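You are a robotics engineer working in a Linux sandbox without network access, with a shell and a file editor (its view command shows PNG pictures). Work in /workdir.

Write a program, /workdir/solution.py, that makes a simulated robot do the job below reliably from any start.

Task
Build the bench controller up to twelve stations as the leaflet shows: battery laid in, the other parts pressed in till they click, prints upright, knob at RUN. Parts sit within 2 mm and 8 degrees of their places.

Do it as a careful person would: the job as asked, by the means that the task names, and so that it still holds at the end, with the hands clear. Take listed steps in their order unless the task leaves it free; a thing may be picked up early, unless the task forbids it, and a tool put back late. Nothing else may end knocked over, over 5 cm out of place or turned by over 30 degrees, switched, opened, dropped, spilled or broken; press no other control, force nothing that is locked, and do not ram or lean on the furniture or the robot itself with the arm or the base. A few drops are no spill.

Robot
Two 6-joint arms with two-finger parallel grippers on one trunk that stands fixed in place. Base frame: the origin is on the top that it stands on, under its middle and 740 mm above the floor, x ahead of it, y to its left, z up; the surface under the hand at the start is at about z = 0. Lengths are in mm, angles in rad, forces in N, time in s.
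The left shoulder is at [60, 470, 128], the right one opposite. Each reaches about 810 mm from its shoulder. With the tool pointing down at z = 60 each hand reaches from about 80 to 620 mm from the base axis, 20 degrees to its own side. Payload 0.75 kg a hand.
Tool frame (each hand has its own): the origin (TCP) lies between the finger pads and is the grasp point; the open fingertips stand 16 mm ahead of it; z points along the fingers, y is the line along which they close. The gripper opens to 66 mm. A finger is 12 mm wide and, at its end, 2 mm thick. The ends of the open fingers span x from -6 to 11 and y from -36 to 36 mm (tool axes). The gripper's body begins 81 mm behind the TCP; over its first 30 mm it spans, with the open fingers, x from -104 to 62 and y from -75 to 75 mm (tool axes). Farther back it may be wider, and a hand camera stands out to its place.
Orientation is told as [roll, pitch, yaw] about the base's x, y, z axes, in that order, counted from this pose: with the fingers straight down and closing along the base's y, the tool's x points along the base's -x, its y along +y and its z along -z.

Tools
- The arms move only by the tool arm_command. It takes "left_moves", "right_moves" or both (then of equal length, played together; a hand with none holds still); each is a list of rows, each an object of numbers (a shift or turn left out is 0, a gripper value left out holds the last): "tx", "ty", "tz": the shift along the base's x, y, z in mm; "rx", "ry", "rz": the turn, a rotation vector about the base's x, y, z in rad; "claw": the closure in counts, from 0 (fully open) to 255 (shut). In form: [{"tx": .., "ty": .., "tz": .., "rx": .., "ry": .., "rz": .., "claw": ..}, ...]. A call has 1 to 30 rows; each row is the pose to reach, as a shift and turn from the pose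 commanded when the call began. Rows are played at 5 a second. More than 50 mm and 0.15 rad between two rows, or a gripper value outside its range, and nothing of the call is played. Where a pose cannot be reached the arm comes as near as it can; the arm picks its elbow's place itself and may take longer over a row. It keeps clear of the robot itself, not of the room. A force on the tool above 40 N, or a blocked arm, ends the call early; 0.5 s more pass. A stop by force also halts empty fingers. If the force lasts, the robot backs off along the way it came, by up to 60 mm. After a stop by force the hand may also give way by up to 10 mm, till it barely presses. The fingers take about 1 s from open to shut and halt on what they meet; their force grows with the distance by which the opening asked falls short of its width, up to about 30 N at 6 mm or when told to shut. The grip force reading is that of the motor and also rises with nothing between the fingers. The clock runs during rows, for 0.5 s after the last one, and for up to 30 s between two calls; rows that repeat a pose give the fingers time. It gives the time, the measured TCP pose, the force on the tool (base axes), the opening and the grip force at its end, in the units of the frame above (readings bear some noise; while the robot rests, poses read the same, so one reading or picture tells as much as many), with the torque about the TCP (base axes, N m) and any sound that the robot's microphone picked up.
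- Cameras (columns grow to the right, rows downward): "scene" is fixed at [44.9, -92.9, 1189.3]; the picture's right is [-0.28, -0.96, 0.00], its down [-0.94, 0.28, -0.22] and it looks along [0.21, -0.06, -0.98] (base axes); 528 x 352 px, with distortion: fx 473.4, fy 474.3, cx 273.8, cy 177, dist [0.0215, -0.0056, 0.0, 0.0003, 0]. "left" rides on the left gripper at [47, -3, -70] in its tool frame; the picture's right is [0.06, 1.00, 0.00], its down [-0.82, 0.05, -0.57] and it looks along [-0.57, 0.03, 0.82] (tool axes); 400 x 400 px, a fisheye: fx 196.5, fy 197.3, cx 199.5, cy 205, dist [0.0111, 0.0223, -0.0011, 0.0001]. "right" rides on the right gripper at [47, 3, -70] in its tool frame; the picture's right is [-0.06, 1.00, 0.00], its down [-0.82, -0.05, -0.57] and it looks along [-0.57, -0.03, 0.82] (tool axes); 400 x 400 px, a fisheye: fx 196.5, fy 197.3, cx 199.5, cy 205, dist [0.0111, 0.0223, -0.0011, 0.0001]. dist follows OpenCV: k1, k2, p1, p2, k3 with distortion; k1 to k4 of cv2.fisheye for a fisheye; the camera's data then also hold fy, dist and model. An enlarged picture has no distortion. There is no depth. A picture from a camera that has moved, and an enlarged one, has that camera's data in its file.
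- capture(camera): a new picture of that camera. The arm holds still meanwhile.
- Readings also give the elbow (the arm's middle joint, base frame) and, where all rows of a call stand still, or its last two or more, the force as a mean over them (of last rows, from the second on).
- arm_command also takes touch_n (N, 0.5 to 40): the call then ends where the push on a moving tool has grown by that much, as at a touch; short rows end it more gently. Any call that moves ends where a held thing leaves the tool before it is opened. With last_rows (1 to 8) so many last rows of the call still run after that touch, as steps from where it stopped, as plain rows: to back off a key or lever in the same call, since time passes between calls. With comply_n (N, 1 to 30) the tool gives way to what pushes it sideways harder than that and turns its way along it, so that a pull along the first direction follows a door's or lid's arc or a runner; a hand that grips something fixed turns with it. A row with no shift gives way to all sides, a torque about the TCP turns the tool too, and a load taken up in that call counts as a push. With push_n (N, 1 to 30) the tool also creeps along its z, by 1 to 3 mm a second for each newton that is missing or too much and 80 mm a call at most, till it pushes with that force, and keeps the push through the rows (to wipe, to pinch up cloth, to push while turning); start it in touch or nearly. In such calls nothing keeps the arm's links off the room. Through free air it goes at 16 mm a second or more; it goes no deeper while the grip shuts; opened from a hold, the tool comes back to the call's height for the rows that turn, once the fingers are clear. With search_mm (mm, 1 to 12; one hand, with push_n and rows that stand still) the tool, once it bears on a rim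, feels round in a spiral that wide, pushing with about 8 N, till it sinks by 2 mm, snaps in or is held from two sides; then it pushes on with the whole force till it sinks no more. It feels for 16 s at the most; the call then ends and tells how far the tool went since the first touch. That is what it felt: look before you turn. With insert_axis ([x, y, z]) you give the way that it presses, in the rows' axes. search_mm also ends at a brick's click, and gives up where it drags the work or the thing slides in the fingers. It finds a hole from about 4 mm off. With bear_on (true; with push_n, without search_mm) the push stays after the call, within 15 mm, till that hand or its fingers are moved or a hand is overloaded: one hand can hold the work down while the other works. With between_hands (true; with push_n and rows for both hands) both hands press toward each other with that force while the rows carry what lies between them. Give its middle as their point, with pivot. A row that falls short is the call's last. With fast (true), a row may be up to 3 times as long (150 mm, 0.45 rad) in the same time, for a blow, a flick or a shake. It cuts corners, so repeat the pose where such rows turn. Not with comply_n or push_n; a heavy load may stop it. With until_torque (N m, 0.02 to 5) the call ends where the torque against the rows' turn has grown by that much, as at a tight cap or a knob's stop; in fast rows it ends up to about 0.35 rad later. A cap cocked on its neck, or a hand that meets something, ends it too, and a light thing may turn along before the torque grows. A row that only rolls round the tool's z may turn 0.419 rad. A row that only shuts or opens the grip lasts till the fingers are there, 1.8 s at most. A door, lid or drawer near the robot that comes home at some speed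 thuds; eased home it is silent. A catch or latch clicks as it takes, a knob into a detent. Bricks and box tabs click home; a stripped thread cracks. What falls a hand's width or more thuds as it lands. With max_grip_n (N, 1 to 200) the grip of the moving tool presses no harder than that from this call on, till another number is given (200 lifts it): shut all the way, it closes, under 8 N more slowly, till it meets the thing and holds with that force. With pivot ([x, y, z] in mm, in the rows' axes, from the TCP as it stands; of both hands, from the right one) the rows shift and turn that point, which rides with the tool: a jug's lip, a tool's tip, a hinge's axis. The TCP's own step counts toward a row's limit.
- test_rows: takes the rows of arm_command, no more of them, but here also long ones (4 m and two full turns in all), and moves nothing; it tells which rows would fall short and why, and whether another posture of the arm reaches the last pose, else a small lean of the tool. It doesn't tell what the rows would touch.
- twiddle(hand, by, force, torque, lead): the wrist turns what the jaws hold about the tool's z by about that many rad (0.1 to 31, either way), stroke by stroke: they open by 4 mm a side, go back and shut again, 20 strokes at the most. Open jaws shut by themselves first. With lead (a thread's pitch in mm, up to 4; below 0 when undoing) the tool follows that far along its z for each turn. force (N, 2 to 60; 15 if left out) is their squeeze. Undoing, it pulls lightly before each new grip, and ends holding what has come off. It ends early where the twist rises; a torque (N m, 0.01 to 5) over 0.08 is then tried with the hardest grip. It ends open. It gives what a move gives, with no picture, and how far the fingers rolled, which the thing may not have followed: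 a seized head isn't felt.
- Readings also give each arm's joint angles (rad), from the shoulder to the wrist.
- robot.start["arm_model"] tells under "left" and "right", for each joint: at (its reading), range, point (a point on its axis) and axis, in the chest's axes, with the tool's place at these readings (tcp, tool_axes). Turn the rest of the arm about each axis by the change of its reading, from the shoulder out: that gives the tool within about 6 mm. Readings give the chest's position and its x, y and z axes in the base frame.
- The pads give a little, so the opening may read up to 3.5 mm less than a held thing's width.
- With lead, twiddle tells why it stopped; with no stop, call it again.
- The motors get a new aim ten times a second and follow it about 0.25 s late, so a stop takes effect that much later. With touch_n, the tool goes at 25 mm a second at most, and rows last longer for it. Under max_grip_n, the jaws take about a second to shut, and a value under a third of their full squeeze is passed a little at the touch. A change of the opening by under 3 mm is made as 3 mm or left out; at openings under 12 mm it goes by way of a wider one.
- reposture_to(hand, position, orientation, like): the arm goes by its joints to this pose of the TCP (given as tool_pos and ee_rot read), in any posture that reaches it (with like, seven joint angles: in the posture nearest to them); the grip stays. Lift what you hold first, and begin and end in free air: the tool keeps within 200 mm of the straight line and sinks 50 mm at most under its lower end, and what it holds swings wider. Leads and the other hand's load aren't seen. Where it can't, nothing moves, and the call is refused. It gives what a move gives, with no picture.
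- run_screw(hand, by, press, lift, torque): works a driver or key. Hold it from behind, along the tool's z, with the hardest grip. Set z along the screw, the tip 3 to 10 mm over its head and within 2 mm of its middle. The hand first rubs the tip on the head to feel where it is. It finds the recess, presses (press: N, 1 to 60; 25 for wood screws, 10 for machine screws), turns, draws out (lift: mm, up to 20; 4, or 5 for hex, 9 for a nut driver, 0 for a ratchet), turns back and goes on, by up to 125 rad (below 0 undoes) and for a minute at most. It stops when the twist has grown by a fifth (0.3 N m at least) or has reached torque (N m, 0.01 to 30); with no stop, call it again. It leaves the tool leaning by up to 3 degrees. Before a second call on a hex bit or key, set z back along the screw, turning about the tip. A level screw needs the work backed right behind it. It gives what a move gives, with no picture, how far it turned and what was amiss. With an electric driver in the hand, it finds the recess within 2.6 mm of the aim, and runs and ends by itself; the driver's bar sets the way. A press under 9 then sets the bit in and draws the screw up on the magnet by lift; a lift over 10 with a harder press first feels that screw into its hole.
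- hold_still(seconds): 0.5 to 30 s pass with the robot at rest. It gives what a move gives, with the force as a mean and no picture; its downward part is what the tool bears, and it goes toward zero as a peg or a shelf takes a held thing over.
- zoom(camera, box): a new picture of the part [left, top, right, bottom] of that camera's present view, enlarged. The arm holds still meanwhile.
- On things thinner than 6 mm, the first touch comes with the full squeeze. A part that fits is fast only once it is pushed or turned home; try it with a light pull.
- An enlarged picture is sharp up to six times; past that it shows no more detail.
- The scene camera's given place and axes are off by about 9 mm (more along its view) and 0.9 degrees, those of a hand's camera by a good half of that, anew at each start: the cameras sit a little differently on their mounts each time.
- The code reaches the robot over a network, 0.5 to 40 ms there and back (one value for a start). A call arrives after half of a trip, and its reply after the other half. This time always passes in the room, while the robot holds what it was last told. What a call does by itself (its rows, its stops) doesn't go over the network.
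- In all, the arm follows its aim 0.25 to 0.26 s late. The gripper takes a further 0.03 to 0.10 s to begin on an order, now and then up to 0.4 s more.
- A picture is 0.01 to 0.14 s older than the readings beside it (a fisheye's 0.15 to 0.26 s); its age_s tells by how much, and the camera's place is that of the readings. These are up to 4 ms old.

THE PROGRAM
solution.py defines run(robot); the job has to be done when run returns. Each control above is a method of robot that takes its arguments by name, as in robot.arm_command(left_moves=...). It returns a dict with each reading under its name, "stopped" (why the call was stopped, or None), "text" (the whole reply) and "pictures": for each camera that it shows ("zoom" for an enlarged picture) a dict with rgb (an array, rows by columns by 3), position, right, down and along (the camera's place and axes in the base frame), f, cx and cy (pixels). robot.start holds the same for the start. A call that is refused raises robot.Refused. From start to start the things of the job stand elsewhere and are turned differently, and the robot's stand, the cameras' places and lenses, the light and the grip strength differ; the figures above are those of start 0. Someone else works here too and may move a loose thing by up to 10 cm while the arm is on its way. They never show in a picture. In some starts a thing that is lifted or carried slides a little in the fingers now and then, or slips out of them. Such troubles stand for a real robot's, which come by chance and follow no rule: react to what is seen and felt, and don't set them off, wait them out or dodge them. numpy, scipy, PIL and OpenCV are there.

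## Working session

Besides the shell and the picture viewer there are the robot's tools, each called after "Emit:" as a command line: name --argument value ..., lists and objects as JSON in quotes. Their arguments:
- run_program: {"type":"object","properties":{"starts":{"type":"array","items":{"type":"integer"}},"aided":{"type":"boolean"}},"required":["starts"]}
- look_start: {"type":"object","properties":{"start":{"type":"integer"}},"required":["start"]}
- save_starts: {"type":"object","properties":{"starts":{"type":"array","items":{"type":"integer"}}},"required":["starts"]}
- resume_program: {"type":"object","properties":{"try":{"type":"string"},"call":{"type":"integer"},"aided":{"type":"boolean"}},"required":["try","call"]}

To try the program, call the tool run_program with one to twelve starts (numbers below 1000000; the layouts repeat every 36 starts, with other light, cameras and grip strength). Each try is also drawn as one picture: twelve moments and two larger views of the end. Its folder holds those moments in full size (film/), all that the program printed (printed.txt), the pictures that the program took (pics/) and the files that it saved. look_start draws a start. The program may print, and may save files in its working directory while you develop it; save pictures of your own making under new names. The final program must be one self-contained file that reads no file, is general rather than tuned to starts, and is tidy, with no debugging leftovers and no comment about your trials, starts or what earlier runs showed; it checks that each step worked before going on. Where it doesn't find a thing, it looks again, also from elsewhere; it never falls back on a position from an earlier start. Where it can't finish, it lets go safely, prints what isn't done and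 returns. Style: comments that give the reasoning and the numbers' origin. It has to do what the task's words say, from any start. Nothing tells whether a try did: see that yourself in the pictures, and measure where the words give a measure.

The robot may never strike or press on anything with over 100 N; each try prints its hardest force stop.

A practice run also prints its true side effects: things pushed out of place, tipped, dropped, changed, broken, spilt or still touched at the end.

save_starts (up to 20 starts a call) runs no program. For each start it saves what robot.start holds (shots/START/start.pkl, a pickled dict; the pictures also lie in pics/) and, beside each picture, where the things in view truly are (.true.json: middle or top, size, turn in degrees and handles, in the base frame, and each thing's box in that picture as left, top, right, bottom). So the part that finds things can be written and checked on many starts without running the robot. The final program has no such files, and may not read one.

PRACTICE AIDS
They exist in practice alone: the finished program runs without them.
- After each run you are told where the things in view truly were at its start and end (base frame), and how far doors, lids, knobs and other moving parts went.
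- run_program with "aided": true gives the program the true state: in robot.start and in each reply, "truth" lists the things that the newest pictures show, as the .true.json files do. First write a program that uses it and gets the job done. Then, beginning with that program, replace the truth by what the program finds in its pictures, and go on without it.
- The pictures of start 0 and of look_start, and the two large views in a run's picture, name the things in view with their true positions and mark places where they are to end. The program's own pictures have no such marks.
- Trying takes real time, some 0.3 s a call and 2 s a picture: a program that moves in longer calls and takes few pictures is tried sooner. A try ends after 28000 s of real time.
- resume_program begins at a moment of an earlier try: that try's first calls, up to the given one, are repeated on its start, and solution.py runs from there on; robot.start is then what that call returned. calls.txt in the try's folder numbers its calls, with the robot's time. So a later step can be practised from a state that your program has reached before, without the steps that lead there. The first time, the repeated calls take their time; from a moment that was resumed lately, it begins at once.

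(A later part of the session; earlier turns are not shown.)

```bash
cd /workdir && ls && wc -l src/*.py && cat dev/harness.py dev/e10.py dev/e11.py
```

```text
dev
pics
runs
shots
solution.py
src
start0
tmp
tools
    82 src/00_head.py
   117 src/10_shapes.py
    50 src/20_housing.py
   115 src/22_parts.py
   157 src/30_vision.py
    59 src/32_findhousing.py
   115 src/34_findpart.py
   108 src/36_tumbled.py
    31 src/40_gripper.py
    96 src/45_room.py
   263 src/50_arm.py
    58 src/55_calibration.py
   199 src/60_bench.py
   225 src/65_scout.py
   195 src/70_plan.py
    51 src/75_slide.py
   301 src/80_build.py
     9 src/90_run.py
  2231 total
# ---- development harness (not part of the final program) ----
import pickle, time, traceback
np.set_printoptions(precision=1, suppress=True, linewidth=200)
LOG = []
STATE = dict(n=0, truth={}, clock=0)
def note(what, arm=None, picture=None, fit=None, **more):
    e = dict(what=what, n=STATE['n'], clock=STATE['clock'], **more)
    if arm is not None: e.update(side=arm.side, q=arm.q.copy(), G=arm.gripper(), opening=arm.opening)
    if picture is not None:
        e.update(jpg=cv2.imencode('.jpg', picture.rgb.astype(np.uint8)[..., ::-1], [1, 97])[1], f=picture.f, c=picture.centre, camera=picture.camera, bench=picture.bench)
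    if fit is not None:
        e.update(T=fit.T, support=fit.support, count=fit.count)
        if fit.edges is not None: e.update(px=picture.pixels(apply(fit.T, fit.edges.points)).astype('f4'), half=fit.edges.half.astype('f4'), found=fit.found.astype('f4'))
    LOG.append(e)
def trace(*a):
    with open('trace.txt', 'a') as f: print('%4d %6.1f' % (STATE['n'], STATE['clock']), *a, file=f)
def extra(r): return [l for l in r['text'].split('\n') if not l.startswith(('clock', 'left_', 'right_', 'chest', 'left joints', 'right joints', 'stops so far'))]
class Spy:
    def __init__(s, robot): s._r = robot; s.start = robot.start; s.Refused = robot.Refused; s._t(robot.start)
    def _t(s, r):
        if r.get('truth'): LOG.append(dict(what='truth', n=STATE['n'], truth=r['truth'])); STATE['last_truth'] = r['truth']
    def __getattr__(s, name):
        def call(**kw):
            STATE['n'] += 1
            r = getattr(s._r, name)(**kw); s._t(r)
            if 'clock' in r:
                STATE['clock'] = r['clock']
                LOG.append(dict(what='call', n=STATE['n'], name=name, kw=kw, r={k: v for k, v in r.items() if k not in ('pictures', 'truth')}))
                if extra(r): trace('   >', *extra(r))
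            return r
        return call
job = run
def run(robot):
    t = time.process_time()
    try: main(Spy(robot))
    except Exception: print(traceback.format_exc()[-900:]); trace(traceback.format_exc())
    finally:
        pickle.dump(LOG, open('log.pkl', 'wb')); trace('cpu', time.process_time() - t)
def main(robot):
    get_ready, choose = Bench.get_ready, Builder.choose
    def ready(b):
        get_ready(b)
        note('cal', H=b.housing, leaflet=b.leaflet, x=b.calibration.x, arms=[(a.offsets, a.stand, a.mount) for a in b.arms], scene=robot.start['pictures']['scene']['position'])
        trace('calibrated', b.housing[:3, 3], b.leaflet[:2, 3], [round(float(e['support']), 2) for e in LOG if 'support' in e])
    def spy(B, socket):
        b = B.bench
        note('parts', parts=[(p.kind.name, p.T, p.lead) for p in b.parts], sockets=[p.socket and p.socket.name for p in b.parts])
        if B.scout.missing(): trace('missing', [k.name for k in B.scout.missing()])
        STATE['none'] = STATE.get('none', 0) + (not any(p.kind is socket.kind and not p.socket for p in b.parts))
        if STATE['clock'] > 2800 or STATE['none'] > 2: raise SystemError('too long')
        return choose(B, socket)
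    Bench.get_ready, Builder.choose = ready, spy
    job(robot)
def main(robot):
    b = Bench(robot); B = Builder(b)
    seed = int(abs(robot.start['pictures']['scene']['position'][1]) * 10); rng = np.random.default_rng(seed)
    b.get_ready()
    note('cal', H=b.housing, leaflet=b.leaflet, x=b.calibration.x, arms=[(a.offsets, a.stand, a.mount) for a in b.arms], scene=robot.start['pictures']['scene']['position'])
    fit = Builder.fit
    places = [(-20, -40), (100, -70), (40, -80), (-110, -20), (20, 50), (-50, -80), (120, -25), (60, -30), (-110, 60), (110, 40), (-105, -80), (0, -85), (-50, 20), (70, 10), (-60, -20), (158, 0)]
    places = places[:3] + [places[3 + i] for i in rng.permutation(13)]
    def dropper(B, carry, socket):
        i = JOB.index(socket); arm, part = carry.arm, carry.part
        if i in (0, 1, 2, 6, 7): return fit(B, carry, socket)
        arm.rise(); u, v = places.pop(0)
        G0 = carry.target @ arm.grasp; goal = apply(b.housing, (u, v, 0))
        for share in (1, .8, .6, .4, .2, 0):
            G = G0.copy(); G[:2, 3] += share * (goal - G0[:3, 3])[:2]; G[2, 3] = 135
            q = None
            outward = unit(np.cross(G[:3, 3] - arm.shoulder, EZ))
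            for lean in sorted(np.linspace(-0.7, 0.7, 29), key=abs):
                if q is None: q = arm.solve(pose(G[:3, 3], turn(outward * lean) @ G[:3, :3]))
            if q is not None: break
        q0 = q.copy(); q0[0] += rng.choice([-1, 1]) * 0.05
        b.travel(arm, q0)
        arm.part = None; b.parts.remove(part)
        try: arm.move([2 * q - q0], stride=25, opening=66)
        except Setback as s: trace(s)
        arm.rise()
        point = arm.gripper(q)[:3, 3] * [1, 1, 0] + EZ * 72; sides = []
        note('parts', parts=[(p.kind.name, p.T, p.lead) for p in b.parts], sockets=[p.socket and p.socket.name for p in b.parts])
        note('drop', name=part.kind.name, point=point)
        for k in range(6):
            options = [(a, q) for a in B.scout.arms_for(point)[:1] for q in b.viewpoints(a, point, 110, (0, 20, 35))] or [(a, q) for a in b.arms for q in b.viewpoints(a, point, 130, (0, 20, 35, 50))]
            def merit(o):
                side = unit(o[0].camera(o[1])[:3, 3] - point)
                return min([np.linalg.norm(side - s) for s in sides] + [0.9]) - 2 * max(0.75 - side[2], 0) - 0.05 * effort(o[0].q, o[1])
            a, q = max(options, key=merit)
            try: b.travel(a, q)
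            except Setback as s: trace(s); continue
            sides.append(unit(a.camera()[:3, 3] - point))
            note('fallen', a, a.look(point, 85), point=point)
            note('fallen2', a, a.look(point, 50), point=point)
        ghost = Part(part.kind, pose((0, 0, -500))); ghost.socket = socket; b.parts.append(ghost)
        if i == 18: raise SystemError('enough')
    Builder.fit = dropper; Bench.get_ready = lambda b: None
    B.build()
```

```bash
cd /workdir && cat src/00_head.py src/10_shapes.py src/20_housing.py src/22_parts.py
```

```text
"""Builds the twelve-station bench controller with two soft arms and their hand cameras."""
import copy
import itertools
import math

import cv2
import numpy as np
from scipy import ndimage
from scipy.optimize import least_squares

# ---------------------------------------------------------------------------------------------
# Geometry. Poses are 4 x 4 matrices; lengths are in mm and angles in rad.
# ---------------------------------------------------------------------------------------------

DEG = math.pi / 180
EX, EY, EZ = np.eye(3)


def turn(vector):
    """The rotation matrix of a rotation vector."""
    return cv2.Rodrigues(np.asarray(vector, float))[0]


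def rotvec(R):
    """The rotation vector of a rotation matrix."""
    v = np.array([R[2, 1] - R[1, 2], R[0, 2] - R[2, 0], R[1, 0] - R[0, 1]]) / 2
    sine, cosine = np.linalg.norm(v), (R[0, 0] + R[1, 1] + R[2, 2] - 1) / 2
    if sine < 1e-4:
        return v if cosine > 0 else cv2.Rodrigues(np.array(R[:3, :3]))[0].ravel()
    return v * math.atan2(sine, cosine) / sine


def pose(p=(0, 0, 0), R=None):
    T = np.eye(4)
    T[:3, 3] = p
    if R is not None:
        T[:3, :3] = R
    return T


def inv(T):
    return pose(-T[:3, 3] @ T[:3, :3], T[:3, :3].T)


def apply(T, points):
    return np.asarray(points) @ T[:3, :3].T + T[:3, 3]


def step(x):
    """The pose of six numbers: a shift and a rotation vector."""
    return pose(x[:3], turn(x[3:]))


def unstep(T):
    return np.concatenate([T[:3, 3], rotvec(T)])


def gap(A, B):
    """The shift and the rotation vector, in base axes, that take pose A to pose B."""
    return np.concatenate([B[:3, 3] - A[:3, 3], rotvec(B[:3, :3] @ A[:3, :3].T)])


def raised(T, height):
    return pose(EZ * height) @ T


def unit(v):
    v = np.asarray(v, float)
    return v / np.maximum(np.linalg.norm(v, axis=-1, keepdims=True), 1e-12)


def stiffness(sigmas, frame=np.eye(4)):
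    """Weights (6 x 6) that hold a body to a pose with these spreads, given in another frame.

    frame is the body's pose in that other frame; the spreads are three shifts and three turns
    about its origin.
    """
    R, p = frame[:3, :3], frame[:3, 3]
    carry = np.block([[R, np.cross(p, R.T).T], [np.zeros((3, 3)), R]])
    return carry / np.asarray(sigmas, float)[:, None]


# ---------------------------------------------------------------------------------------------
# Shapes: convex solids with flat prints on them, and the edges that a camera sees of them.
# ---------------------------------------------------------------------------------------------

def rect(x, y, width, depth):
    return np.array([[-1, -1], [1, -1], [1, 1], [-1, 1]]) * [width / 2, depth / 2] + [x, y]


def circle(x, y, diameter, sides=24):
    a = np.arange(sides) * 2 * math.pi / sides
    return np.c_[np.cos(a), np.sin(a)] * diameter / 2 + [x, y]


def keyed(width, depth, cut):
    """A rectangle with its back right corner cut off, as the plug-in parts are keyed."""
    x, y = width / 2, depth / 2
    return np.array([[-x, -y], [x, -y], [x, y - cut], [x - cut, y], [-x, y]])


def level(outline, z):
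    return np.c_[outline, np.full(len(outline), float(z))]


def face_normal(corners):
    return unit(np.cross(corners, np.roll(corners, -1, 0)).sum(0))


class Solid:
    """A convex body between two anticlockwise rings of corners; rounding is its edges' radius."""

    def __init__(self, low, high, rounding=0.0):
        n = len(low)
        self.rounding = rounding
        self.corners = np.vstack([low, high])
        self.faces = [np.array([low[i], low[(i + 1) % n], high[(i + 1) % n], high[i]])
                      for i in range(n)] + [low[::-1], high]
        self.normals = np.array([face_normal(f) for f in self.faces])
        self.offsets = (self.corners @ self.normals.T).max(0)
        self.edges = []
        for i in range(n):
            j, side = (i + 1) % n, self.normals[i]
            self.edges += [(low[i], low[j], side, self.normals[n]),
                           (high[i], high[j], side, self.normals[n + 1]),
                           (low[i], high[i], side, self.normals[(i - 1) % n])]

    def contains(self, points):
        return (points @ self.normals.T < self.offsets).all(1)

    def hides(self, points, eye, grow=-0.15):
        """Which points it hides from the eye, when grown by that much on all sides."""
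        outside = points @ self.normals.T - (self.offsets + grow)
        rate = (eye - points) @ self.normals.T
        cross = -outside / np.where(np.abs(rate) < 1e-9, 1e-9, rate)
        enter = np.where(rate < 0, cross, 0).max(1, initial=0)
        leave = np.where(rate >= 0, cross, 1).min(1, initial=1)
        return enter < leave


def prism(outline, z0, z1, rounding=0.0):
    return Solid(level(outline, z0), level(outline, z1), rounding)


class Print:
    """A flat patch, anticlockwise from outside.

    contrast is its colour less that around it (zero if that varies); a faint one may not show.
    """

    def __init__(self, corners, contrast, tag='', faint=False):
        self.corners, self.contrast, self.tag, self.faint = corners, unit(contrast), tag, faint
        self.normal = face_normal(corners)


class Shape:
    """Solids and prints, with their edges cut into pieces about `spacing` long."""

    def __init__(self, solids, prints=(), spacing=2.5, screens=()):
        self.solids, self.prints, self.screens = list(solids), list(prints), list(screens)
        self.corners = np.vstack([s.corners for s in self.solids])
        self.middle = (self.corners.min(0) + self.corners.max(0)) / 2
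        self.radius = np.linalg.norm(self.corners - self.middle, axis=1).max()
        lines = [(a, b, n1, n2, s.rounding, np.zeros(3), '', False, i)
                 for i, s in enumerate(self.solids) for a, b, n1, n2 in s.edges]
        lines += [(a, b, p.normal, p.normal, 0.0, p.contrast, p.tag, not p.faint, -1)
                  for p in self.prints for a, b in zip(p.corners, np.roll(p.corners, -1, 0))]
        pieces = []
        for a, b, n1, n2, rounding, *looks in lines:
            along, length = unit(b - a), np.linalg.norm(b - a)
            straight = max(0.85 * length - 2 * rounding, 0.5 * length)  # corners blur
            count = max(1, round(straight / spacing))
            axis = (a + b) / 2 - rounding * (n1 + n2) / (1 + n1 @ n2)
            pieces += [(axis + along * straight * ((k + 0.5) / count - 0.5), along,
                        straight / count, n1, n2, rounding, *looks) for k in range(count)]
        (self.axis, self.along, self.length, self.n1, self.n2, self.rounding, self.contrast,
         self.tag, self.bold, self.owner) = map(np.array, zip(*pieces))
        # The facets of a round side meet at under 25 degrees and show only as its outline.
        self.sharp = (self.n1 == self.n2).all(1) | ((self.n1 * self.n2).sum(1) < math.cos(25 * DEG))

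    def edges_from(self, eye):
        """The edge pieces that show: their numbers, middles, outward normals, and if outline."""
        ray = unit(eye - self.axis)
        f1, f2 = (ray * self.n1).sum(1), (ray * self.n2).sum(1)
        outline = (f1 > 0) != (f2 > 0)
        # A crease of a face seen nearly edge-on would be mixed up with the outline beside it.
        k = np.flatnonzero(outline | (self.sharp & (np.minimum(f1, f2) > 0.12)))
        outline, mean = outline[k], unit(self.n1[k] + self.n2[k])
        out = unit(np.cross(self.along[k], ray[k]))
        out[outline & ((out * mean).sum(1) < 0)] *= -1
        points = self.axis[k] + self.rounding[k, None] * np.where(outline[:, None], out, mean)
        shown = np.ones(len(k), bool)
        for solid in self.screens:
            shown &= ~solid.hides(points, eye)
        for i, solid in enumerate(self.solids if len(self.solids) > 1 else []):
            shown &= ~solid.hides(points, eye) | (self.owner[k] == i)
        return k[shown], points[shown], out[shown], outline[shown]


# ---------------------------------------------------------------------------------------------
# The housing, measured by triangulation with the hand cameras. Its frame: the origin on the
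# bench under its middle, x to the right as its prints read, y to the back, z up.
# ---------------------------------------------------------------------------------------------

LIGHTER, DARKER = np.ones(3), -np.ones(3)
HOUSING_SIZE = (294, 226)
RIM_Z, PANEL_Z = 85.0, 78.2
LEAFLET_SLOPE = 60 * DEG
SOCKET_DEPTH, SOCKET_MARGIN = 6.0, 7.2  # a socket is 3 mm of wall and 0.6 mm of play wider a side


def socket_prints(name, x, y, floor, size, contrast, pins):
    """A socket's rim, and its gold contacts, which show only while it is empty."""
    rim = rect(x, y, size[0] + SOCKET_MARGIN, size[1] + SOCKET_MARGIN)
    return [Print(level(rim, floor + SOCKET_DEPTH), contrast)] + [
        Print(level(rect(x + side * pin, y, 2.4, 8.2), floor + 0.2), (1, 0.8, 0.1), tag=name)
        for pin in pins for side in (-1, 1)]


def housing_shape():
    prints = [Print(level(outline, PANEL_Z), contrast) for outline, contrast in
              [(rect(34, 57.5, 208, 93), LIGHTER), (rect(-18, 80.9, 64, 34), DARKER),
               (rect(-18, 80.9, 57, 28.2), LIGHTER), (rect(-18, 45.9, 96, 22.1), DARKER)]
              + [(circle(-54.5 + 24.3 * i, 46, 16.1, 16), LIGHTER) for i in range(4)]
              + [(circle(x, y, 2.6, 4), DARKER) for x, y in circle(88, 58, 46.3, 8)]]
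    prints.append(Print(level(rect(49, -36, 179.2, 51.2), 52), LIGHTER))  # the six bays as one
    for i in range(6):
        x = -26 + 30 * i
        prints += socket_prints(f'bay {i + 1}', x, -36, 46, (22, 44), LIGHTER, (2.06, 6.17))[1:]
        prints += socket_prints(f'terminal {i + 1}', x, -83, 58, (20, 16), (-0.5, 1, 0), (3.68,))
    prints += socket_prints('fuse', -56, -36, 46, (16, 30), (-0.5, 0, 1), (3,))
    prints += socket_prints('common terminal', -56, -83, 58, (20, 16), LIGHTER, (3.68,))
    prints += socket_prints('sensor link', -110, 3, 68, (22, 16), (1, 0.3, 0), (4,))
    prints += socket_prints('battery', -110, 66.5, 68, (26, 48), LIGHTER, ())
    for i, y in enumerate((-44, -86)):
        prints += [Print(level(circle(-110, y, 27.2), 73), LIGHTER),
                   Print(level(circle(-110, y, 19.3), 71.8), DARKER, tag=f'cap {i + 1}')]
    walls = [rect(0, -110.5, 294, 5), rect(0, 111.5, 294, 3), rect(-145.5, 0, 3, 226),
             rect(145, 0, 4, 226), rect(34, 5, 224, 3), rect(-76.2, -52, 3, 116)]
    screens = [prism(w, 0, RIM_Z - 0.5) for w in walls] + [
        prism(rect(34, 58, 216, 100), 0, 78), prism(rect(-110, 0, 68, 220), 0, 68),
        prism(rect(34, -83, 210, 23), 0, 58)]
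    return Shape([prism(rect(0, 0, *HOUSING_SIZE), 12, RIM_Z + 0.4, rounding=1.2)], prints, 6, screens)


HOUSING = housing_shape()
HOUSING_OUTLINE = Shape(HOUSING.solids, HOUSING.prints[:4], 6)  # nothing that repeats


# ---------------------------------------------------------------------------------------------
# The parts, as fitted to close pictures. A part's frame has the origin in the middle of its foot
# and, once it is fitted, the housing's axes.
# ---------------------------------------------------------------------------------------------

def on_side(outline, normal, distance):
    """An outline (to the right, up) on the upright face with this outward normal."""
    return outline @ np.array([np.cross(EZ, normal), EZ]) + normal * distance


def lathe(*rings):
    """A round body from its diameters at rising heights."""
    return [Solid(level(circle(0, 0, d0), z0), level(circle(0, 0, d1), z1))
            for (d0, z0), (d1, z1) in zip(rings, rings[1:]) if z1 > z0]


class Kind:
    """A kind of part.

    colour is its RGB as a share of the bench's. Each grip is the point that the fingertips pinch,
    the line that they close along, the width there, and a cost for the less handy ones. rests
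    are the ways up that it can lie, and a round part may be fitted at any turn.
    """

    def __init__(self, name, shape, colour, grips, rests=(EZ, EX, -EX, EY, -EY, -EZ), is_round=False):
        self.name, self.shape, self.colour = name, shape, np.array(colour)
        self.grips, self.is_round = grips, is_round
        self.rests = [self.lying(up) for up in rests]

    def lying(self, up):
        """Its pose with that side up and its middle over the origin."""
        axis = np.cross(up, EZ) if abs(up[2]) < 1 else EX
        T = pose(R=turn(axis * math.acos(up[2]))) @ pose(-self.shape.middle)
        return raised(T, -apply(T, self.shape.corners)[:, 2].min())


# Fingertips stay 10 mm above a part's foot, which leaves 4 mm over its socket's rim.
MODULE = Kind(
    'module',
    Shape([prism(keyed(22, 44, 5), 0, 22, 0.4), prism(rect(0, -2.7, 15.6, 6), 20, 32, 0.7)],
          [Print(on_side(rect(side[0] * (7.05 * i - 12.1), 13.3, 1.7, 11.4), side, 11), DARKER, faint=True)
           for i in range(4) for side in (EX, -EX)]  # vents
          + [Print(level(rect(0, 9.4, 19, 13), 22), LIGHTER)]),  # label
    (0.28, 0.29, 0.33),
    [((0, -2.7, 24.5), EY, 6, 0), ((0, 0, 11), EY, 44, 0.1), ((0, -2.7, 16), EZ, 32, 0.8),
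     ((0, -17.5, 11), EZ, 22, 2), ((0, 12, 11), EZ, 22, 1.2)])
BLOCK = Shape(
    [prism(keyed(20, 16, 5), 0, 19, 0.3)],
    [Print(level(circle(x, -1.2, 5.8, 10), 19.5), np.zeros(3)) for x in (-4.1, 4.1)]  # screws
    + [Print(on_side(rect(x, 10.5, 4.4, 5.2), -EY, 8), DARKER) for x in (-4.1, 4.1)],  # wire holes
    spacing=1.8)
BLOCK_GRIPS = [((0, 0, 10), EY, 16, 0), ((0, -1, 10), EX, 20, 0.3)]
GREEN_BLOCK = Kind('green block', BLOCK, (0.32, 0.64, 0.44), BLOCK_GRIPS)
WHITE_BLOCK = Kind('white block', BLOCK, (0.8, 0.81, 0.87), BLOCK_GRIPS)
FUSE = Kind(
    'fuse carrier',
    Shape([prism(keyed(16, 30, 5), 0, 21, 0.4)],
          [Print(level(rect(-4.3, -1.6, 1.2, 5.7), 21), LIGHTER)], spacing=1.8),  # a letter's stem
    (0.33, 0.5, 0.96),
    [((0, 0, 11), EY, 30, 0), ((0, 0, 11), EX, 16, 0), ((0, 0, 10.5), EZ, 21, 0.3)])
LINK = Kind(
    'sensor link',
    Shape([prism(keyed(22, 16, 5), 0, 18.2, 0.4)],
          [Print(level(rect(x, -1.9, 1.1, 5.1), 18.2), DARKER) for x in (-7.6, -3.2, 4)],  # letters' stems
          spacing=1.8),
    (0.93, 0.55, 0.32),
    [((0, 0, 10), EY, 16, 0), ((0, -1, 10), EX, 22, 0.3)])
BATTERY = Kind(
    'battery',
    Shape([prism(rect(0, -1.5, 26, 45), 0, 16.2, 1.5)],
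          [Print(level(rect(0, 14.15, 24, 10.9), 17), (-1, -1, 0))],  # the black band by the studs
          screens=[prism(rect(-6.4, 22.5, 6, 3), 5.5, 11.5), prism(rect(6.4, 22.5, 8.6, 3), 4, 13)]),
    (0.85, 0.7, 0.28),
    [((0, -2, 10), EX, 26, 0), ((0, -13, 10), EX, 26, 2), ((0, 9, 10), EX, 26, 2), ((0, 0, 9), EY, 48, 3)])
CAP = Kind(
    'cap', Shape(lathe((17.6, 0), (17.6, 6), (24, 5), (24, 16), (22, 17))),
    (0.88, 0.31, 0.36),
    [((0, 0, 9), turn(EZ * k * 30 * DEG) @ EY, 24, 0) for k in range(6)],
    rests=(EZ, EX, -EZ), is_round=True)
KNOB = Kind(
    'knob',
    Shape([*lathe((41, 0), (41, 5), (36, 8)), prism(rect(0, 0, 10.4, 37.5), 5, 20, 2.2)],
          [Print(level(rect(0, 10.5, 2.5, 13.3), 20), LIGHTER)]),  # the pointer; RUN lies to the back
    (0.25, 0.26, 0.3),
    [((0, 0, 11.5), EX, 10.4, 0), ((0, 0, 12), EY, 37.5, 1.5)],
    rests=(EZ, -EZ))
COVER = Kind(
    'cover',
    Shape([prism(rect(0, 0, 215.5, 109.6), 0, 2, 0.3), prism(rect(0, 0, 33.9, 11.9), 1, 20, 1.4)],
          [Print(level(rect(35.4, 38.3, 121.4, 17.6), 2), (1, 0.5, -0.3))], spacing=4),  # yellow label
    (0.31, 0.47, 0.44),
    [((0, 0, 6.5), EY, 12, 0), ((0, 0, 6.5), EX, 34, 5)],
    rests=(EZ,))


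class Socket:
    """A part's place in the housing; it first meets the socket `depth` above that."""

    def __init__(self, name, kind, place, depth=SOCKET_DEPTH, snaps=True):
        self.name, self.kind, self.place, self.depth, self.snaps = name, kind, pose(place), depth, snaps


# The leaflet's steps 2 to 8, in order.
JOB = [*[Socket(f'bay {i + 1}', MODULE, (-26 + 30 * i, -36, 46)) for i in range(6)],
       *[Socket(f'terminal {i + 1}', GREEN_BLOCK, (-26 + 30 * i, -83, 58)) for i in range(6)],
       Socket('fuse', FUSE, (-56, -36, 46)),
       Socket('common terminal', WHITE_BLOCK, (-56, -83, 58)),
       Socket('sensor link', LINK, (-110, 3, 68)),
       Socket('battery', BATTERY, (-110, 66.5, 68), snaps=False),
       Socket('cap 1', CAP, (-110, -44, 68), depth=5),
       Socket('cap 2', CAP, (-110, -86, 68), depth=5),
       Socket('knob', KNOB, (88, 58, 79), depth=9),
       Socket('cover', COVER, (34.3, -52.3, 80.5), depth=5)]
```

```bash
cd /workdir && cat src/30_vision.py src/32_findhousing.py src/34_findpart.py src/36_tumbled.py
```

```text
# ---------------------------------------------------------------------------------------------
# Measuring a shape's pose in a picture by its edges.
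# ---------------------------------------------------------------------------------------------

class Picture:
    """An enlarged picture, which is free of distortion.

    camera is its pose in the base frame, and bench the colour that the bench has in it.
    """

    def __init__(self, data, camera, bench=None):
        self.rgb = data['rgb'].astype(np.float32)
        self.f, self.centre = data['f'], np.array([data['cx'], data['cy']])
        self.size = np.array(self.rgb.shape[1::-1])
        self.camera, self.bench = camera, bench

    def project(self, points):
        """Pixels of points that are given in the camera's frame."""
        return points[..., :2] / np.maximum(points[..., 2:], 1e-3) * self.f + self.centre

    def pixels(self, points):
        """Pixels of points that are given in the base frame."""
        return self.project(apply(inv(self.camera), points))

    def scale_at(self, point):
        """Pixels per mm at a point of the base frame."""
        return self.f / max((point - self.camera[:3, 3]) @ self.camera[:3, 2], 20)

    def holds(self, pixels, margin=2):
        return ((pixels >= margin) & (pixels <= self.size - 1 - margin)).all(-1)

    def on_level(self, pixels, z):
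        """Where the rays through these pixels meet the height z."""
        flat = (np.asarray(pixels) - self.centre) / self.f
        rays = np.concatenate([flat, np.ones_like(flat[..., :1])], -1) @ self.camera[:3, :3].T
        eye = self.camera[:3, 3]
        return eye + rays * (z - eye[2]) / np.minimum(rays[..., 2:], -1e-3)


def stated_camera(data):
    """A camera's pose as a picture's data state it; their rounded axes are squared up."""
    U, _, V = np.linalg.svd(np.array([data['right'], data['down'], data['along']]).T)
    return pose(data['position'], U @ V)


def sample(image, pixels):
    pixels = pixels.astype(np.float32)
    return cv2.remap(image, pixels[..., 0], pixels[..., 1], cv2.INTER_LINEAR,
                     borderMode=cv2.BORDER_REPLICATE)


class Edges:
    """The edge pieces of a shape at pose T that lie in a picture.

    blockers are (solid, pose) pairs that may stand in the way; prints whose tag is in `covered`
    are left out.
    """

    def __init__(self, picture, shape, T, blockers=(), covered=()):
        seen = inv(picture.camera) @ T
        k, points, out, outline = shape.edges_from(inv(seen)[:3, 3])
        in_camera = apply(seen, points)
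        keep = picture.holds(picture.project(in_camera)) & (in_camera[:, 2] > 20)
        if covered:
            keep &= ~np.isin(shape.tag[k], list(covered))
        for solid, place in blockers:
            back = inv(place)
            keep &= ~solid.hides(apply(back @ T, points), apply(back, picture.camera[:3, 3]), 0.5)
        self.picture, self.shape = picture, shape
        self.index, self.points, self.outline = k[keep], points[keep], outline[keep]
        self.pixels = picture.project(in_camera[keep])
        half = shape.along[self.index] * shape.length[self.index, None] / 2
        self.half = picture.project(apply(seen, self.points + half)) - self.pixels
        self.normal = unit(self.half[:, ::-1] * [1, -1])
        outward = picture.project(apply(seen, self.points + 0.1 * out[keep])) - self.pixels
        self.normal[(self.normal * outward).sum(1) < 0] *= -1

    def candidates(self, reach, most=4):
        """Offsets (px) and strengths (0 to 1) of the clearest steps across each piece."""
        across = np.arange(-math.ceil(reach) - 8, math.ceil(reach) + 9)
        line = self.pixels[:, None] + across[:, None] * self.normal[:, None]
        profile = np.mean([sample(self.picture.rgb, line + t * self.half[:, None])
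                           for t in np.linspace(-0.86, 0.86, 7)], 0)
        # Taking off the broad slope leaves sharp steps and drops soft shadows.
        broad, narrow = (ndimage.gaussian_filter1d(profile, width, axis=1, order=1, mode='nearest')
                         for width in (4.0, 1.0))
        fall, contrast = -narrow, self.shape.contrast[self.index]
        slope = np.where(contrast.any(1)[:, None], (fall * contrast[:, None]).sum(2),
                         np.linalg.norm(fall, axis=2))
        a, b, c = slope[:, 6:-8], slope[:, 7:-7], slope[:, 8:-6]
        floor = 0.8 + 0.006 * profile[:, 7:-7].mean(2)  # what grain gives, in grey levels a pixel
        sharp = b - np.maximum((broad * unit(narrow)).sum(2), 0)[:, 7:-7]
        clear = np.where((b > a) & (b >= c) & (sharp > 0), sharp / floor, 0)
        offset = across[7:-7] + 0.5 * (a - c) / np.minimum(a - 2 * b + c, -1e-6)
        best = np.argsort(-clear, 1)[:, :most]
        clear, offset = np.take_along_axis(clear, best, 1), np.take_along_axis(offset, best, 1)
        # Sharpening leaves faint echoes beside a strong step, so each counts against the strongest.
        strength = clear ** 2 / (clear ** 2 + 1 + (0.25 * clear[:, :1]) ** 2)
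        return np.where(clear > 0, offset, 0), strength

    def match(self, T, offset, strength, spread):
        """The normal equations for a step from pose T, and how well each piece is found there.

        Each piece is drawn to all its candidates by their likelihood, so clutter and missing
        edges do little harm.
        """
        picture, seen = self.picture, inv(self.picture.camera) @ T
        X = apply(seen, self.points)
        miss = offset - ((picture.project(X) - self.pixels) * self.normal).sum(1)[:, None]
        like = strength * np.exp(-0.5 * (miss / spread) ** 2)
        share = like / (like.sum(1, keepdims=True) + 0.15)
        depth = -(self.normal * X[:, :2]).sum(1) / X[:, 2]
        push = np.c_[self.normal, depth] * (picture.f / X[:, 2:]) @ seen[:3, :3]
        noise = max(spread, 1.0)  # pieces of one edge err together, so none is trusted to under a pixel
        J = np.c_[push, np.cross(self.points, push)] / noise
        slack = np.hypot(0.8, 0.15 * picture.f / X[:, 2:])  # the shapes are true to about 0.15 mm
        return ((J * share.sum(1)[:, None]).T @ J, J.T @ (share * miss).sum(1) / noise,
                (strength * np.exp(-0.5 * (miss / slack) ** 2)).max(1))


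class Fit:
    """A shape's pose in the base frame as found in one picture.

    support is the share of its edges that were found, count how many were looked for, and
    information the inverse covariance that they give, for a step in the shape's own frame.
    """

    def __init__(self, T, support=0.0, count=0, information=None, edges=None, found=None):
        self.T, self.support, self.count = T, support, count
        self.information, self.edges, self.found = information, edges, found


def fit_views(views, shape, T, hold, reach, covered=(), prior=None):
    """Moves the pose T till the shape's edges lie on those in the views; returns a fit for each.

    A view is a picture and its blockers. The search begins `reach` pixels to either side and
    narrows by halves. `hold` (see stiffness) ties the result to `prior`, or to T.
    """
    prior = T if prior is None else prior
    while True:
        sights = [Edges(picture, shape, T, blockers, covered) for picture, blockers in views]
        sights = [(edges, *edges.candidates(reach + 1)) for edges in sights if len(edges.index) >= 8]
        if not sights:
            return [Fit(T)]
        for spread in np.maximum(reach * np.array([0.6, 0.5, 0.4, 0.3]), 0.6):
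            information, pull, found = zip(*[edges.match(T, *steps, spread) for edges, *steps in sights])
            T = T @ step(np.linalg.solve(sum(information) + hold.T @ hold,
                                         sum(pull) - hold.T @ hold @ unstep(inv(prior) @ T)))
        if reach <= 2:
            return [Fit(T, f.mean(), len(f), i, sight[0], f) for sight, i, f in zip(sights, information, found)]
        reach = max(reach / 2, 2)


def fit_edges(picture, shape, T, hold, reach, blockers=(), covered=(), prior=None):
    return fit_views([(picture, blockers)], shape, T, hold, reach, covered, prior)[0]


def top_view(picture, T, size, scale):
    """The picture laid on the x-y plane of pose T (size in mm, scale in px/mm), and its mask."""
    u, v = np.meshgrid(*[(np.arange(round(s * scale)) + 0.5) / scale - s / 2 for s in size])
    pixels = picture.pixels(apply(T, np.dstack([u, v, 0 * u])))
    return sample(picture.rgb, np.clip(pixels, -9, 9999)), picture.holds(pixels, 0)


def find_housing(picture, blockers=()):
    """Finds the housing, which faces the robot somewhere in front of it, by its light panel."""
    scale, size, plane = 0.25, np.array([900, 1300]), pose((350, 0, PANEL_Z))
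    view, mask = top_view(picture, plane, size, 2 * scale)
    grey = np.where(mask, view.mean(2), picture.rgb.mean()).astype(np.float32)
    grey = cv2.GaussianBlur(cv2.resize(grey, None, fx=0.5, fy=0.5), (0, 0), 1)
    # Greys as against the bench's: the box, the panel, its key bar and its display.
    patches = [(rect(0, 0, 320, 252), 0.8), (rect(0, 0, *HOUSING_SIZE), 0.25),
               (rect(34, 57.5, 208, 93), 0.9), (rect(-18, 46, 96, 22), 0.5), (rect(-18, 81, 64, 34), 0.5)]
    guesses = []
    for yaw in np.arange(-150, -29, 6) * DEG:
        pattern = np.zeros((103, 103), np.float32)
        for outline, value in patches:
            corners = outline @ turn(EZ * yaw)[:2, :2].T * scale + 51
            cv2.fillConvexPoly(pattern, np.round(corners * 8).astype(np.int32), value, shift=3)
        window = (pattern > 0) / np.count_nonzero(pattern)
        pattern[pattern > 0] -= pattern[pattern > 0].mean()
        variance = cv2.filter2D(grey * grey, -1, window) - cv2.filter2D(grey, -1, window) ** 2
        _, score, _, at = cv2.minMaxLoc(cv2.filter2D(grey, -1, pattern) / np.sqrt(variance + 100))
        shift = (np.array(at) + 0.5) / scale - size / 2
        guesses.append((score, plane @ pose((*shift, -PANEL_Z), turn(EZ * yaw))))
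    fits = []
    for _, T in sorted(guesses, key=lambda g: -g[0])[:4]:
        pixel = picture.f / np.linalg.norm(T[:3, 3] - picture.camera[:3, 3])
        hold = stiffness([20, 20, 20, 0.06, 0.06, 0.1])
        rough = fit_edges(picture, HOUSING_OUTLINE, T, hold, max(20 * pixel, 6), blockers)
        fits.append(fit_edges(picture, HOUSING, rough.T, hold, 4, blockers))
    return max(fits, key=lambda fit: fit.support * fit.count)


def find_leaflet(views, housing):
    """The leaflet's pose in the housing's frame: x along its foot, y up its slope.

    It stands behind the housing, and the two dark figures in its lowest row give it away.
    """
    spots = np.array(list(itertools.product(np.arange(-204, 205, 12), np.arange(12, 97, 12))))
    dark = (np.abs(np.abs(spots) - [101, 53]) < [46, 33]).all(1)
    shifts = level(np.array(list(itertools.product(range(-140, 141, 4), range(160, 341, 3)))), 0)
    turns = [pose(R=turn(EZ * yaw * DEG) @ turn(EX * LEAFLET_SLOPE)) for yaw in range(-16, 17)]
    scores = np.zeros((len(turns), len(shifts)))
    for picture, blockers in views:
        grey = cv2.GaussianBlur(picture.rgb.mean(2), (0, 0), 1)
        for solid, place in blockers:
            outline = cv2.convexHull(picture.pixels(apply(place, solid.corners)).astype(np.int32))
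            cv2.fillConvexPoly(grey, outline, float(np.median(picture.rgb)))
        for score, T in zip(scores, turns):
            seen = sample(grey, picture.pixels(apply(housing, apply(T, level(spots, 0)) + shifts[:, None])))
            score += seen[:, ~dark].mean(1) - seen[:, dark].mean(1)
    row, column = np.unravel_index(scores.argmax(), scores.shape)
    return pose(shifts[column]) @ turns[row]


def likeness(rgb, bench, kind):
    """How like the kind's colour (0 to 1) each pixel is, in light or in shade."""
    colour = (rgb + 4) / bench
    brightness = np.linalg.norm(colour, axis=-1) / np.linalg.norm(kind.colour)
    hue_error = np.linalg.norm(unit(colour) - unit(kind.colour), axis=-1)
    # Glare pales a colour, so the stronger it is the more it may differ.
    allowed = 0.07 + 0.25 * np.linalg.norm(unit(kind.colour) - unit(LIGHTER))
    return np.clip(2.5 - 2 * hue_error / allowed, 0, 1) * np.clip((2.0 - brightness) / 0.5, 0, 1)


def evidence(fit):
    """How well a fit explains the picture, in mm of edge: found ones count, missing ones count against.

    An outline always shows, while a crease between like faces often doesn't. Bold prints count
    double, as they tell ways of lying apart that have the same outline.
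    """
    if not fit.count:
        return -1.0
    edges = fit.edges
    length = 2 * np.linalg.norm(edges.half, axis=1) / edges.picture.scale_at(fit.T[:3, 3])
    return length @ np.select([edges.outline, edges.shape.bold[edges.index]],
                              [fit.found - 0.35, 2 * fit.found - 0.5], fit.found - 0.15)


def rough_poses(picture, kind, foot, reach, blockers, most=12):
    """The likeliest ways that a part lies within reach (mm) of foot, by the edges' directions."""
    shape, scale = kind.shape, 24 / kind.shape.radius  # a turn of 10 degrees is then 4 px at most
    shift, centre = round(reach * scale), foot + EZ * shape.middle[2]
    # The picture is redrawn as if the camera looked straight at the place.
    half = 36 + shift
    along = centre - picture.camera[:3, 3]
    right = unit(np.cross(picture.camera[:3, 1], along))
    camera = pose(picture.camera[:3, 3], np.c_[right, np.cross(unit(along), right), unit(along)])
    f = scale * np.linalg.norm(along)
    u, v = np.meshgrid(*[(np.arange(2 * half + 1) - half) / f] * 2)
    blurred = cv2.GaussianBlur(picture.rgb, (0, 0), max(0.4 * picture.scale_at(centre) / scale, 0.3))
    rgb = sample(blurred, picture.pixels(apply(camera, np.dstack([u, v, np.ones_like(u)]))))
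    small = Picture(dict(rgb=rgb, f=f, cx=half, cy=half), camera)
    gx, gy = cv2.Sobel(rgb, -1, 1, 0) / 8, cv2.Sobel(rgb, -1, 0, 1) / 8
    layers = []
    for angle in np.arange(12) * math.pi / 12:
        across = ((gx * math.cos(angle) + gy * math.sin(angle)) ** 2).sum(2)
        lengthwise = (gx * gx + gy * gy).sum(2) - across
        layers.append(cv2.blur(across / (across + 8 * lengthwise + 40), (3, 3)))
    layers.append(likeness(rgb, picture.bench, kind))
    windows = np.lib.stride_tricks.sliding_window_view(np.array(layers), (2 * shift + 1,) * 2, (1, 2))

    def gather(layer, pixels, weights):
        x, y = np.clip(np.round(pixels).astype(int) - shift, 0, 72).T
        return np.tensordot(weights.astype(np.float32), windows[layer, y, x], 1)

    poses = []
    for rest in kind.rests:
        turns = []
        for yaw in np.arange(0, 10 if kind.is_round and abs(rest[2, 2]) > 0.9 else 360, 10) * DEG:
            T = pose(foot, turn(EZ * yaw)) @ rest
            edges = Edges(small, shape, T, blockers)
            length = np.linalg.norm(edges.half, axis=1)
            layer = np.round(np.arctan2(*edges.normal.T[::-1]) * 12 / math.pi).astype(int) % 12
            rim, out = edges.pixels[edges.outline], 1.5 * edges.normal[edges.outline]
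            score = (gather(layer, edges.pixels, length) - 0.3 * length.sum()
                     + 0.5 * gather(12, rim - out, length[edges.outline])
                     - 0.5 * gather(12, rim + out, length[edges.outline]))
            _, best, _, at = cv2.minMaxLoc(score)
            turns.append((best, pose(small.on_level(np.array(at) + 36.0, centre[2]) - centre) @ T))
        poses += [t for i, t in enumerate(turns)
                  if t[0] >= max(turns[i - 1][0], turns[(i + 1) % len(turns)][0])]
    return [T for _, T in sorted(poses, key=lambda p: -p[0])[:most]]


def fit_lying(picture, kind, T, blockers, reach=2.5, slack=0.3):
    """Fits a part that rests on something level; slack (mm) is how well its height is known."""
    about_middle = pose(-apply(T, kind.shape.middle)) @ T
    hold = stiffness([10, 10, slack, 0.01 * slack, 0.01 * slack, 0.2], about_middle)
    hold = np.vstack([hold, [0, 0, 0, 0, 0, 1e3 * kind.is_round]])  # no picture tells a round part's spin
    return fit_edges(picture, kind.shape, T, hold, reach * picture.scale_at(T[:3, 3]), blockers)


def find_part(picture, kind, foot, reach, blockers=(), slack=0.3):
    """Fits of the ways that a part near foot may lie, the best first."""
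    fits = [fit_lying(picture, kind, T, blockers, max(2, kind.shape.radius / 9), slack)
            for T in rough_poses(picture, kind, foot, reach, blockers)]
    return sorted(fits, key=evidence, reverse=True)


def shows(fit, kind):
    """Whether a fit is of a real part: its outline is there, with the part's colour inside."""
    if evidence(fit) < 20 or fit.edges.outline.sum() < 8:
        return False
    edges, picture = fit.edges, fit.edges.picture
    rim = picture.pixels(apply(fit.T, edges.points[edges.outline]))
    out = 1.5 * picture.scale_at(fit.T[:3, 3]) * edges.normal[edges.outline]
    inside, outside = sample(picture.rgb, np.array([rim - out, rim + out]))
    if kind is WHITE_BLOCK and np.median(inside / picture.bench) < 0.42:  # black has the same hue
        return False
    if kind is BATTERY and likeness(outside, picture.bench, COVER).mean() > 0.3:  # the cover's yellow label
        return False
    return fit.found[edges.outline].mean() > 0.5 and likeness(inside, picture.bench, kind).mean() > 0.3


def spots(view, seen, bench, kind):
    """Rows and columns where a top view (2 mm a pixel) may show a part, the likeliest first."""
    if kind is KNOB:  # it is as black as a module, and told from one in the close picture
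        return []
    if kind is WHITE_BLOCK:  # it has the bench's colour, but the bench has no fine detail
        grey = view.mean(2) / bench.mean()
        like = np.minimum(np.abs(cv2.GaussianBlur(grey, (0, 0), 0.8) - cv2.GaussianBlur(grey, (0, 0), 2)) * 40, 1)
    else:
        like = likeness(view, bench, kind)
    like, size = (like * seen).astype(np.float32), kind.shape.radius / 2
    score = cv2.GaussianBlur(like, (0, 0), 0.3 * size) - cv2.GaussianBlur(like, (0, 0), 1.3 * size)
    peaks = np.argwhere((score == ndimage.maximum_filter(score, round(2 * size))) & (score > 0.3))
    return sorted(map(tuple, peaks), key=lambda peak: -score[peak])[:2 if kind is WHITE_BLOCK else 8]


# ---------------------------------------------------------------------------------------------
# Finding a part that has fallen into the housing or against something, and so lies at any height
# and tilt. That takes several views.
# ---------------------------------------------------------------------------------------------

def fine_detail(rgb, width):
    """Lines and prints about so many pixels wide, evened out for light and contrast, but not for grain."""
    tone = np.sqrt(rgb.mean(2) + 5)
    detail = cv2.GaussianBlur(tone, (0, 0), width) - cv2.GaussianBlur(tone, (0, 0), 2.4 * width)
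    return detail / np.sqrt(cv2.GaussianBlur(detail ** 2, (0, 0), 5 * width) + (width / 15) ** 2)


def directions(count):
    """Unit vectors spread evenly over the sphere along a golden-angle spiral, from the top down."""
    z, angle = 1 - (2 * np.arange(count) + 1) / count, np.arange(count) * math.pi * (3 - math.sqrt(5))
    return np.c_[np.sqrt(1 - z * z) * np.cos(angle), np.sqrt(1 - z * z) * np.sin(angle), z]


def edge_planes(picture, pixels, blur):
    """How clear an edge (0 to 1) runs by each pixel, and the normal of its plane through the eye."""
    smooth = cv2.GaussianBlur(picture.rgb, (0, 0), 1)
    gradient = (cv2.Sobel(smooth, -1, 1, 0) + 1j * cv2.Sobel(smooth, -1, 0, 1)) / 8
    doubled = (gradient ** 2).sum(2)  # squaring doubles the angle, so that rises and falls add up
    size = np.abs(doubled) + 1e-6
    ridge = np.maximum(size - 1.1 * cv2.GaussianBlur(size, (0, 0), 2), 0)  # soft shadows have none
    doubled *= ridge / size / (size + 2)  # a faint edge counts like a strong one; grain stays under 2
    doubled = sample(cv2.GaussianBlur(np.dstack([doubled.real, doubled.imag]), (0, 0), blur), pixels) @ [1, 1j]
    across, flat = np.exp(0.5j * np.angle(doubled)), (pixels - picture.centre) @ [1, 1j] / picture.f
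    normals = unit(np.dstack([across.real, across.imag, -(flat / across).real]))
    return np.minimum(3.5 * blur * np.abs(doubled), 1), normals @ picture.camera[:3, :3].T


class Volume:
    """A grid of points (z, y, x) within reach of a centre, and how likely a part is at each.

    The views agree in their fine detail at the height of whatever is there. Where they agree
    better in what should be free air than on the known things below, something lies on these.
    """

    def __init__(self, views, kind, room, centre, reach, pitch):
        self.views, self.kind, self.centre, self.pitch = views, kind, centre, pitch
        self.half = np.ceil(np.array(reach) / pitch).astype(int)
        self.cells = np.moveaxis(np.indices(2 * self.half[::-1] + 1)[::-1], 0, -1) - self.half
        self.points = centre + pitch * self.cells
        self.free = np.minimum(self.points[..., 2], [
            room.distances(layer.reshape(-1, 3)).min(0).reshape(layer.shape[:2]) for layer in self.points])
        agreement, colour = map(np.array, zip(*map(self.compare, self.points.mean((1, 2)))))
        odd = (agreement * (self.free > 2.5)).max(0) - (agreement * (self.free <= 2.5)).max(0)
        self.likely = ndimage.gaussian_filter((odd + 0.6 * colour) * (self.free > 1), 0.28 * kind.shape.radius / pitch)

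    def compare(self, middle):
        """For one level of the grid: the views' mean correlation, and their likeness to the part's colour."""
        details, colour, count = [], 0, 0
        for picture, _ in self.views:
            rgb, mask = top_view(picture, pose(middle), (2 * self.half[:2] + 1) * self.pitch, 3 / self.pitch)
            details.append(fine_detail(rgb, 0.8) * mask)
            colour = colour + likeness(rgb[1::3, 1::3], picture.bench, self.kind) * mask[1::3, 1::3]
            count = count + mask[1::3, 1::3]
        count = np.maximum(count, 4)  # what few views show counts less
        products = cv2.GaussianBlur(sum(details) ** 2 - sum(np.square(details)), (0, 0), 3)[1::3, 1::3]
        return products / count / (count - 1), colour / count

    def spots(self):
        """The two likeliest places; a part gives over 0.5, and a bare place of another colour about 0.1."""
        peaks = (self.likely == ndimage.maximum_filter(self.likely, 21)) & (self.likely > 0.3)
        return self.points[peaks][np.argsort(-self.likely[peaks])[:2]]

    def votes(self, lines):
        """For each of these directions and each point, how well the views show an edge there."""
        votes = np.zeros((len(lines), self.free.size), np.float32)
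        for picture, _ in self.views:
            pixels = picture.pixels(self.points.reshape(len(self.points), -1, 3))
            strength, normals = edge_planes(picture, pixels, 0.55 * self.pitch * picture.scale_at(self.centre))
            weight = picture.holds(pixels) / len(self.views)
            for vote, line in zip(votes, lines):  # clutter gives up to 0.25 by chance
                vote += (weight * (strength / (1 + (normals @ line / 0.2) ** 2) - 0.25)).ravel()
        votes[:, self.free.ravel() < 1] = -0.125  # edges on known things are theirs
        return votes

    def poses(self, most=60):
        """The poses, of all in steps of 15 degrees, whose upper edges gather the most votes."""
        shape, lines = self.kind.shape, directions(140)[:70]
        votes, strides = self.votes(lines), np.cumprod([1, *(2 * self.half[:2] + 1)])
        fits_in = (np.abs(self.cells) <= self.half - math.ceil(shape.radius / self.pitch)).all(3).ravel()
        first, last = np.flatnonzero(fits_in)[[0, -1]]
        head_start = np.where(fits_in, 5 * self.likely.ravel(), -99)[first:last].astype(np.float32)
        poses = []
        for up in directions(180):
            tipped = turn(unit(np.cross(up, EZ)) * math.acos(up[2]))
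            pieces, middles, _, _ = shape.edges_from(shape.middle + 200 * up)
            for yaw in range(0, 360, 15):
                R, score = turn(EZ * yaw * DEG) @ tipped, head_start.copy()
                offsets = np.round((middles[::2] - shape.middle) @ R.T / self.pitch).astype(int) @ strides
                for line, offset in zip(np.abs(shape.along[pieces[::2]] @ R.T @ lines.T).argmax(1), offsets):
                    score += votes[line, first + offset:last + offset]
                poses.append((score.max(), pose(self.points.reshape(-1, 3)[first + score.argmax()], R)))
        return [T @ pose(-shape.middle) for _, T in sorted(poses, key=lambda entry: -entry[0])[:most]]


def find_tumbled(views, kind, room, spot):
    """The fits, one for each view, of the pose near a spot that best explains them all."""
    radius, hold = kind.shape.radius, stiffness([3, 3, 3, 0.15, 0.15, 0.15], pose(-kind.shape.middle))
    volume = Volume(views, kind, room, spot, (1.6 * radius, 1.6 * radius, radius + 22), radius / 16)
    reach = (2 + radius / 14) * views[0][0].scale_at(spot)
    return max((fit_views(views, kind.shape, T, hold, reach) for T in volume.poses()),
               key=lambda fits: sum(map(evidence, fits)))
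```

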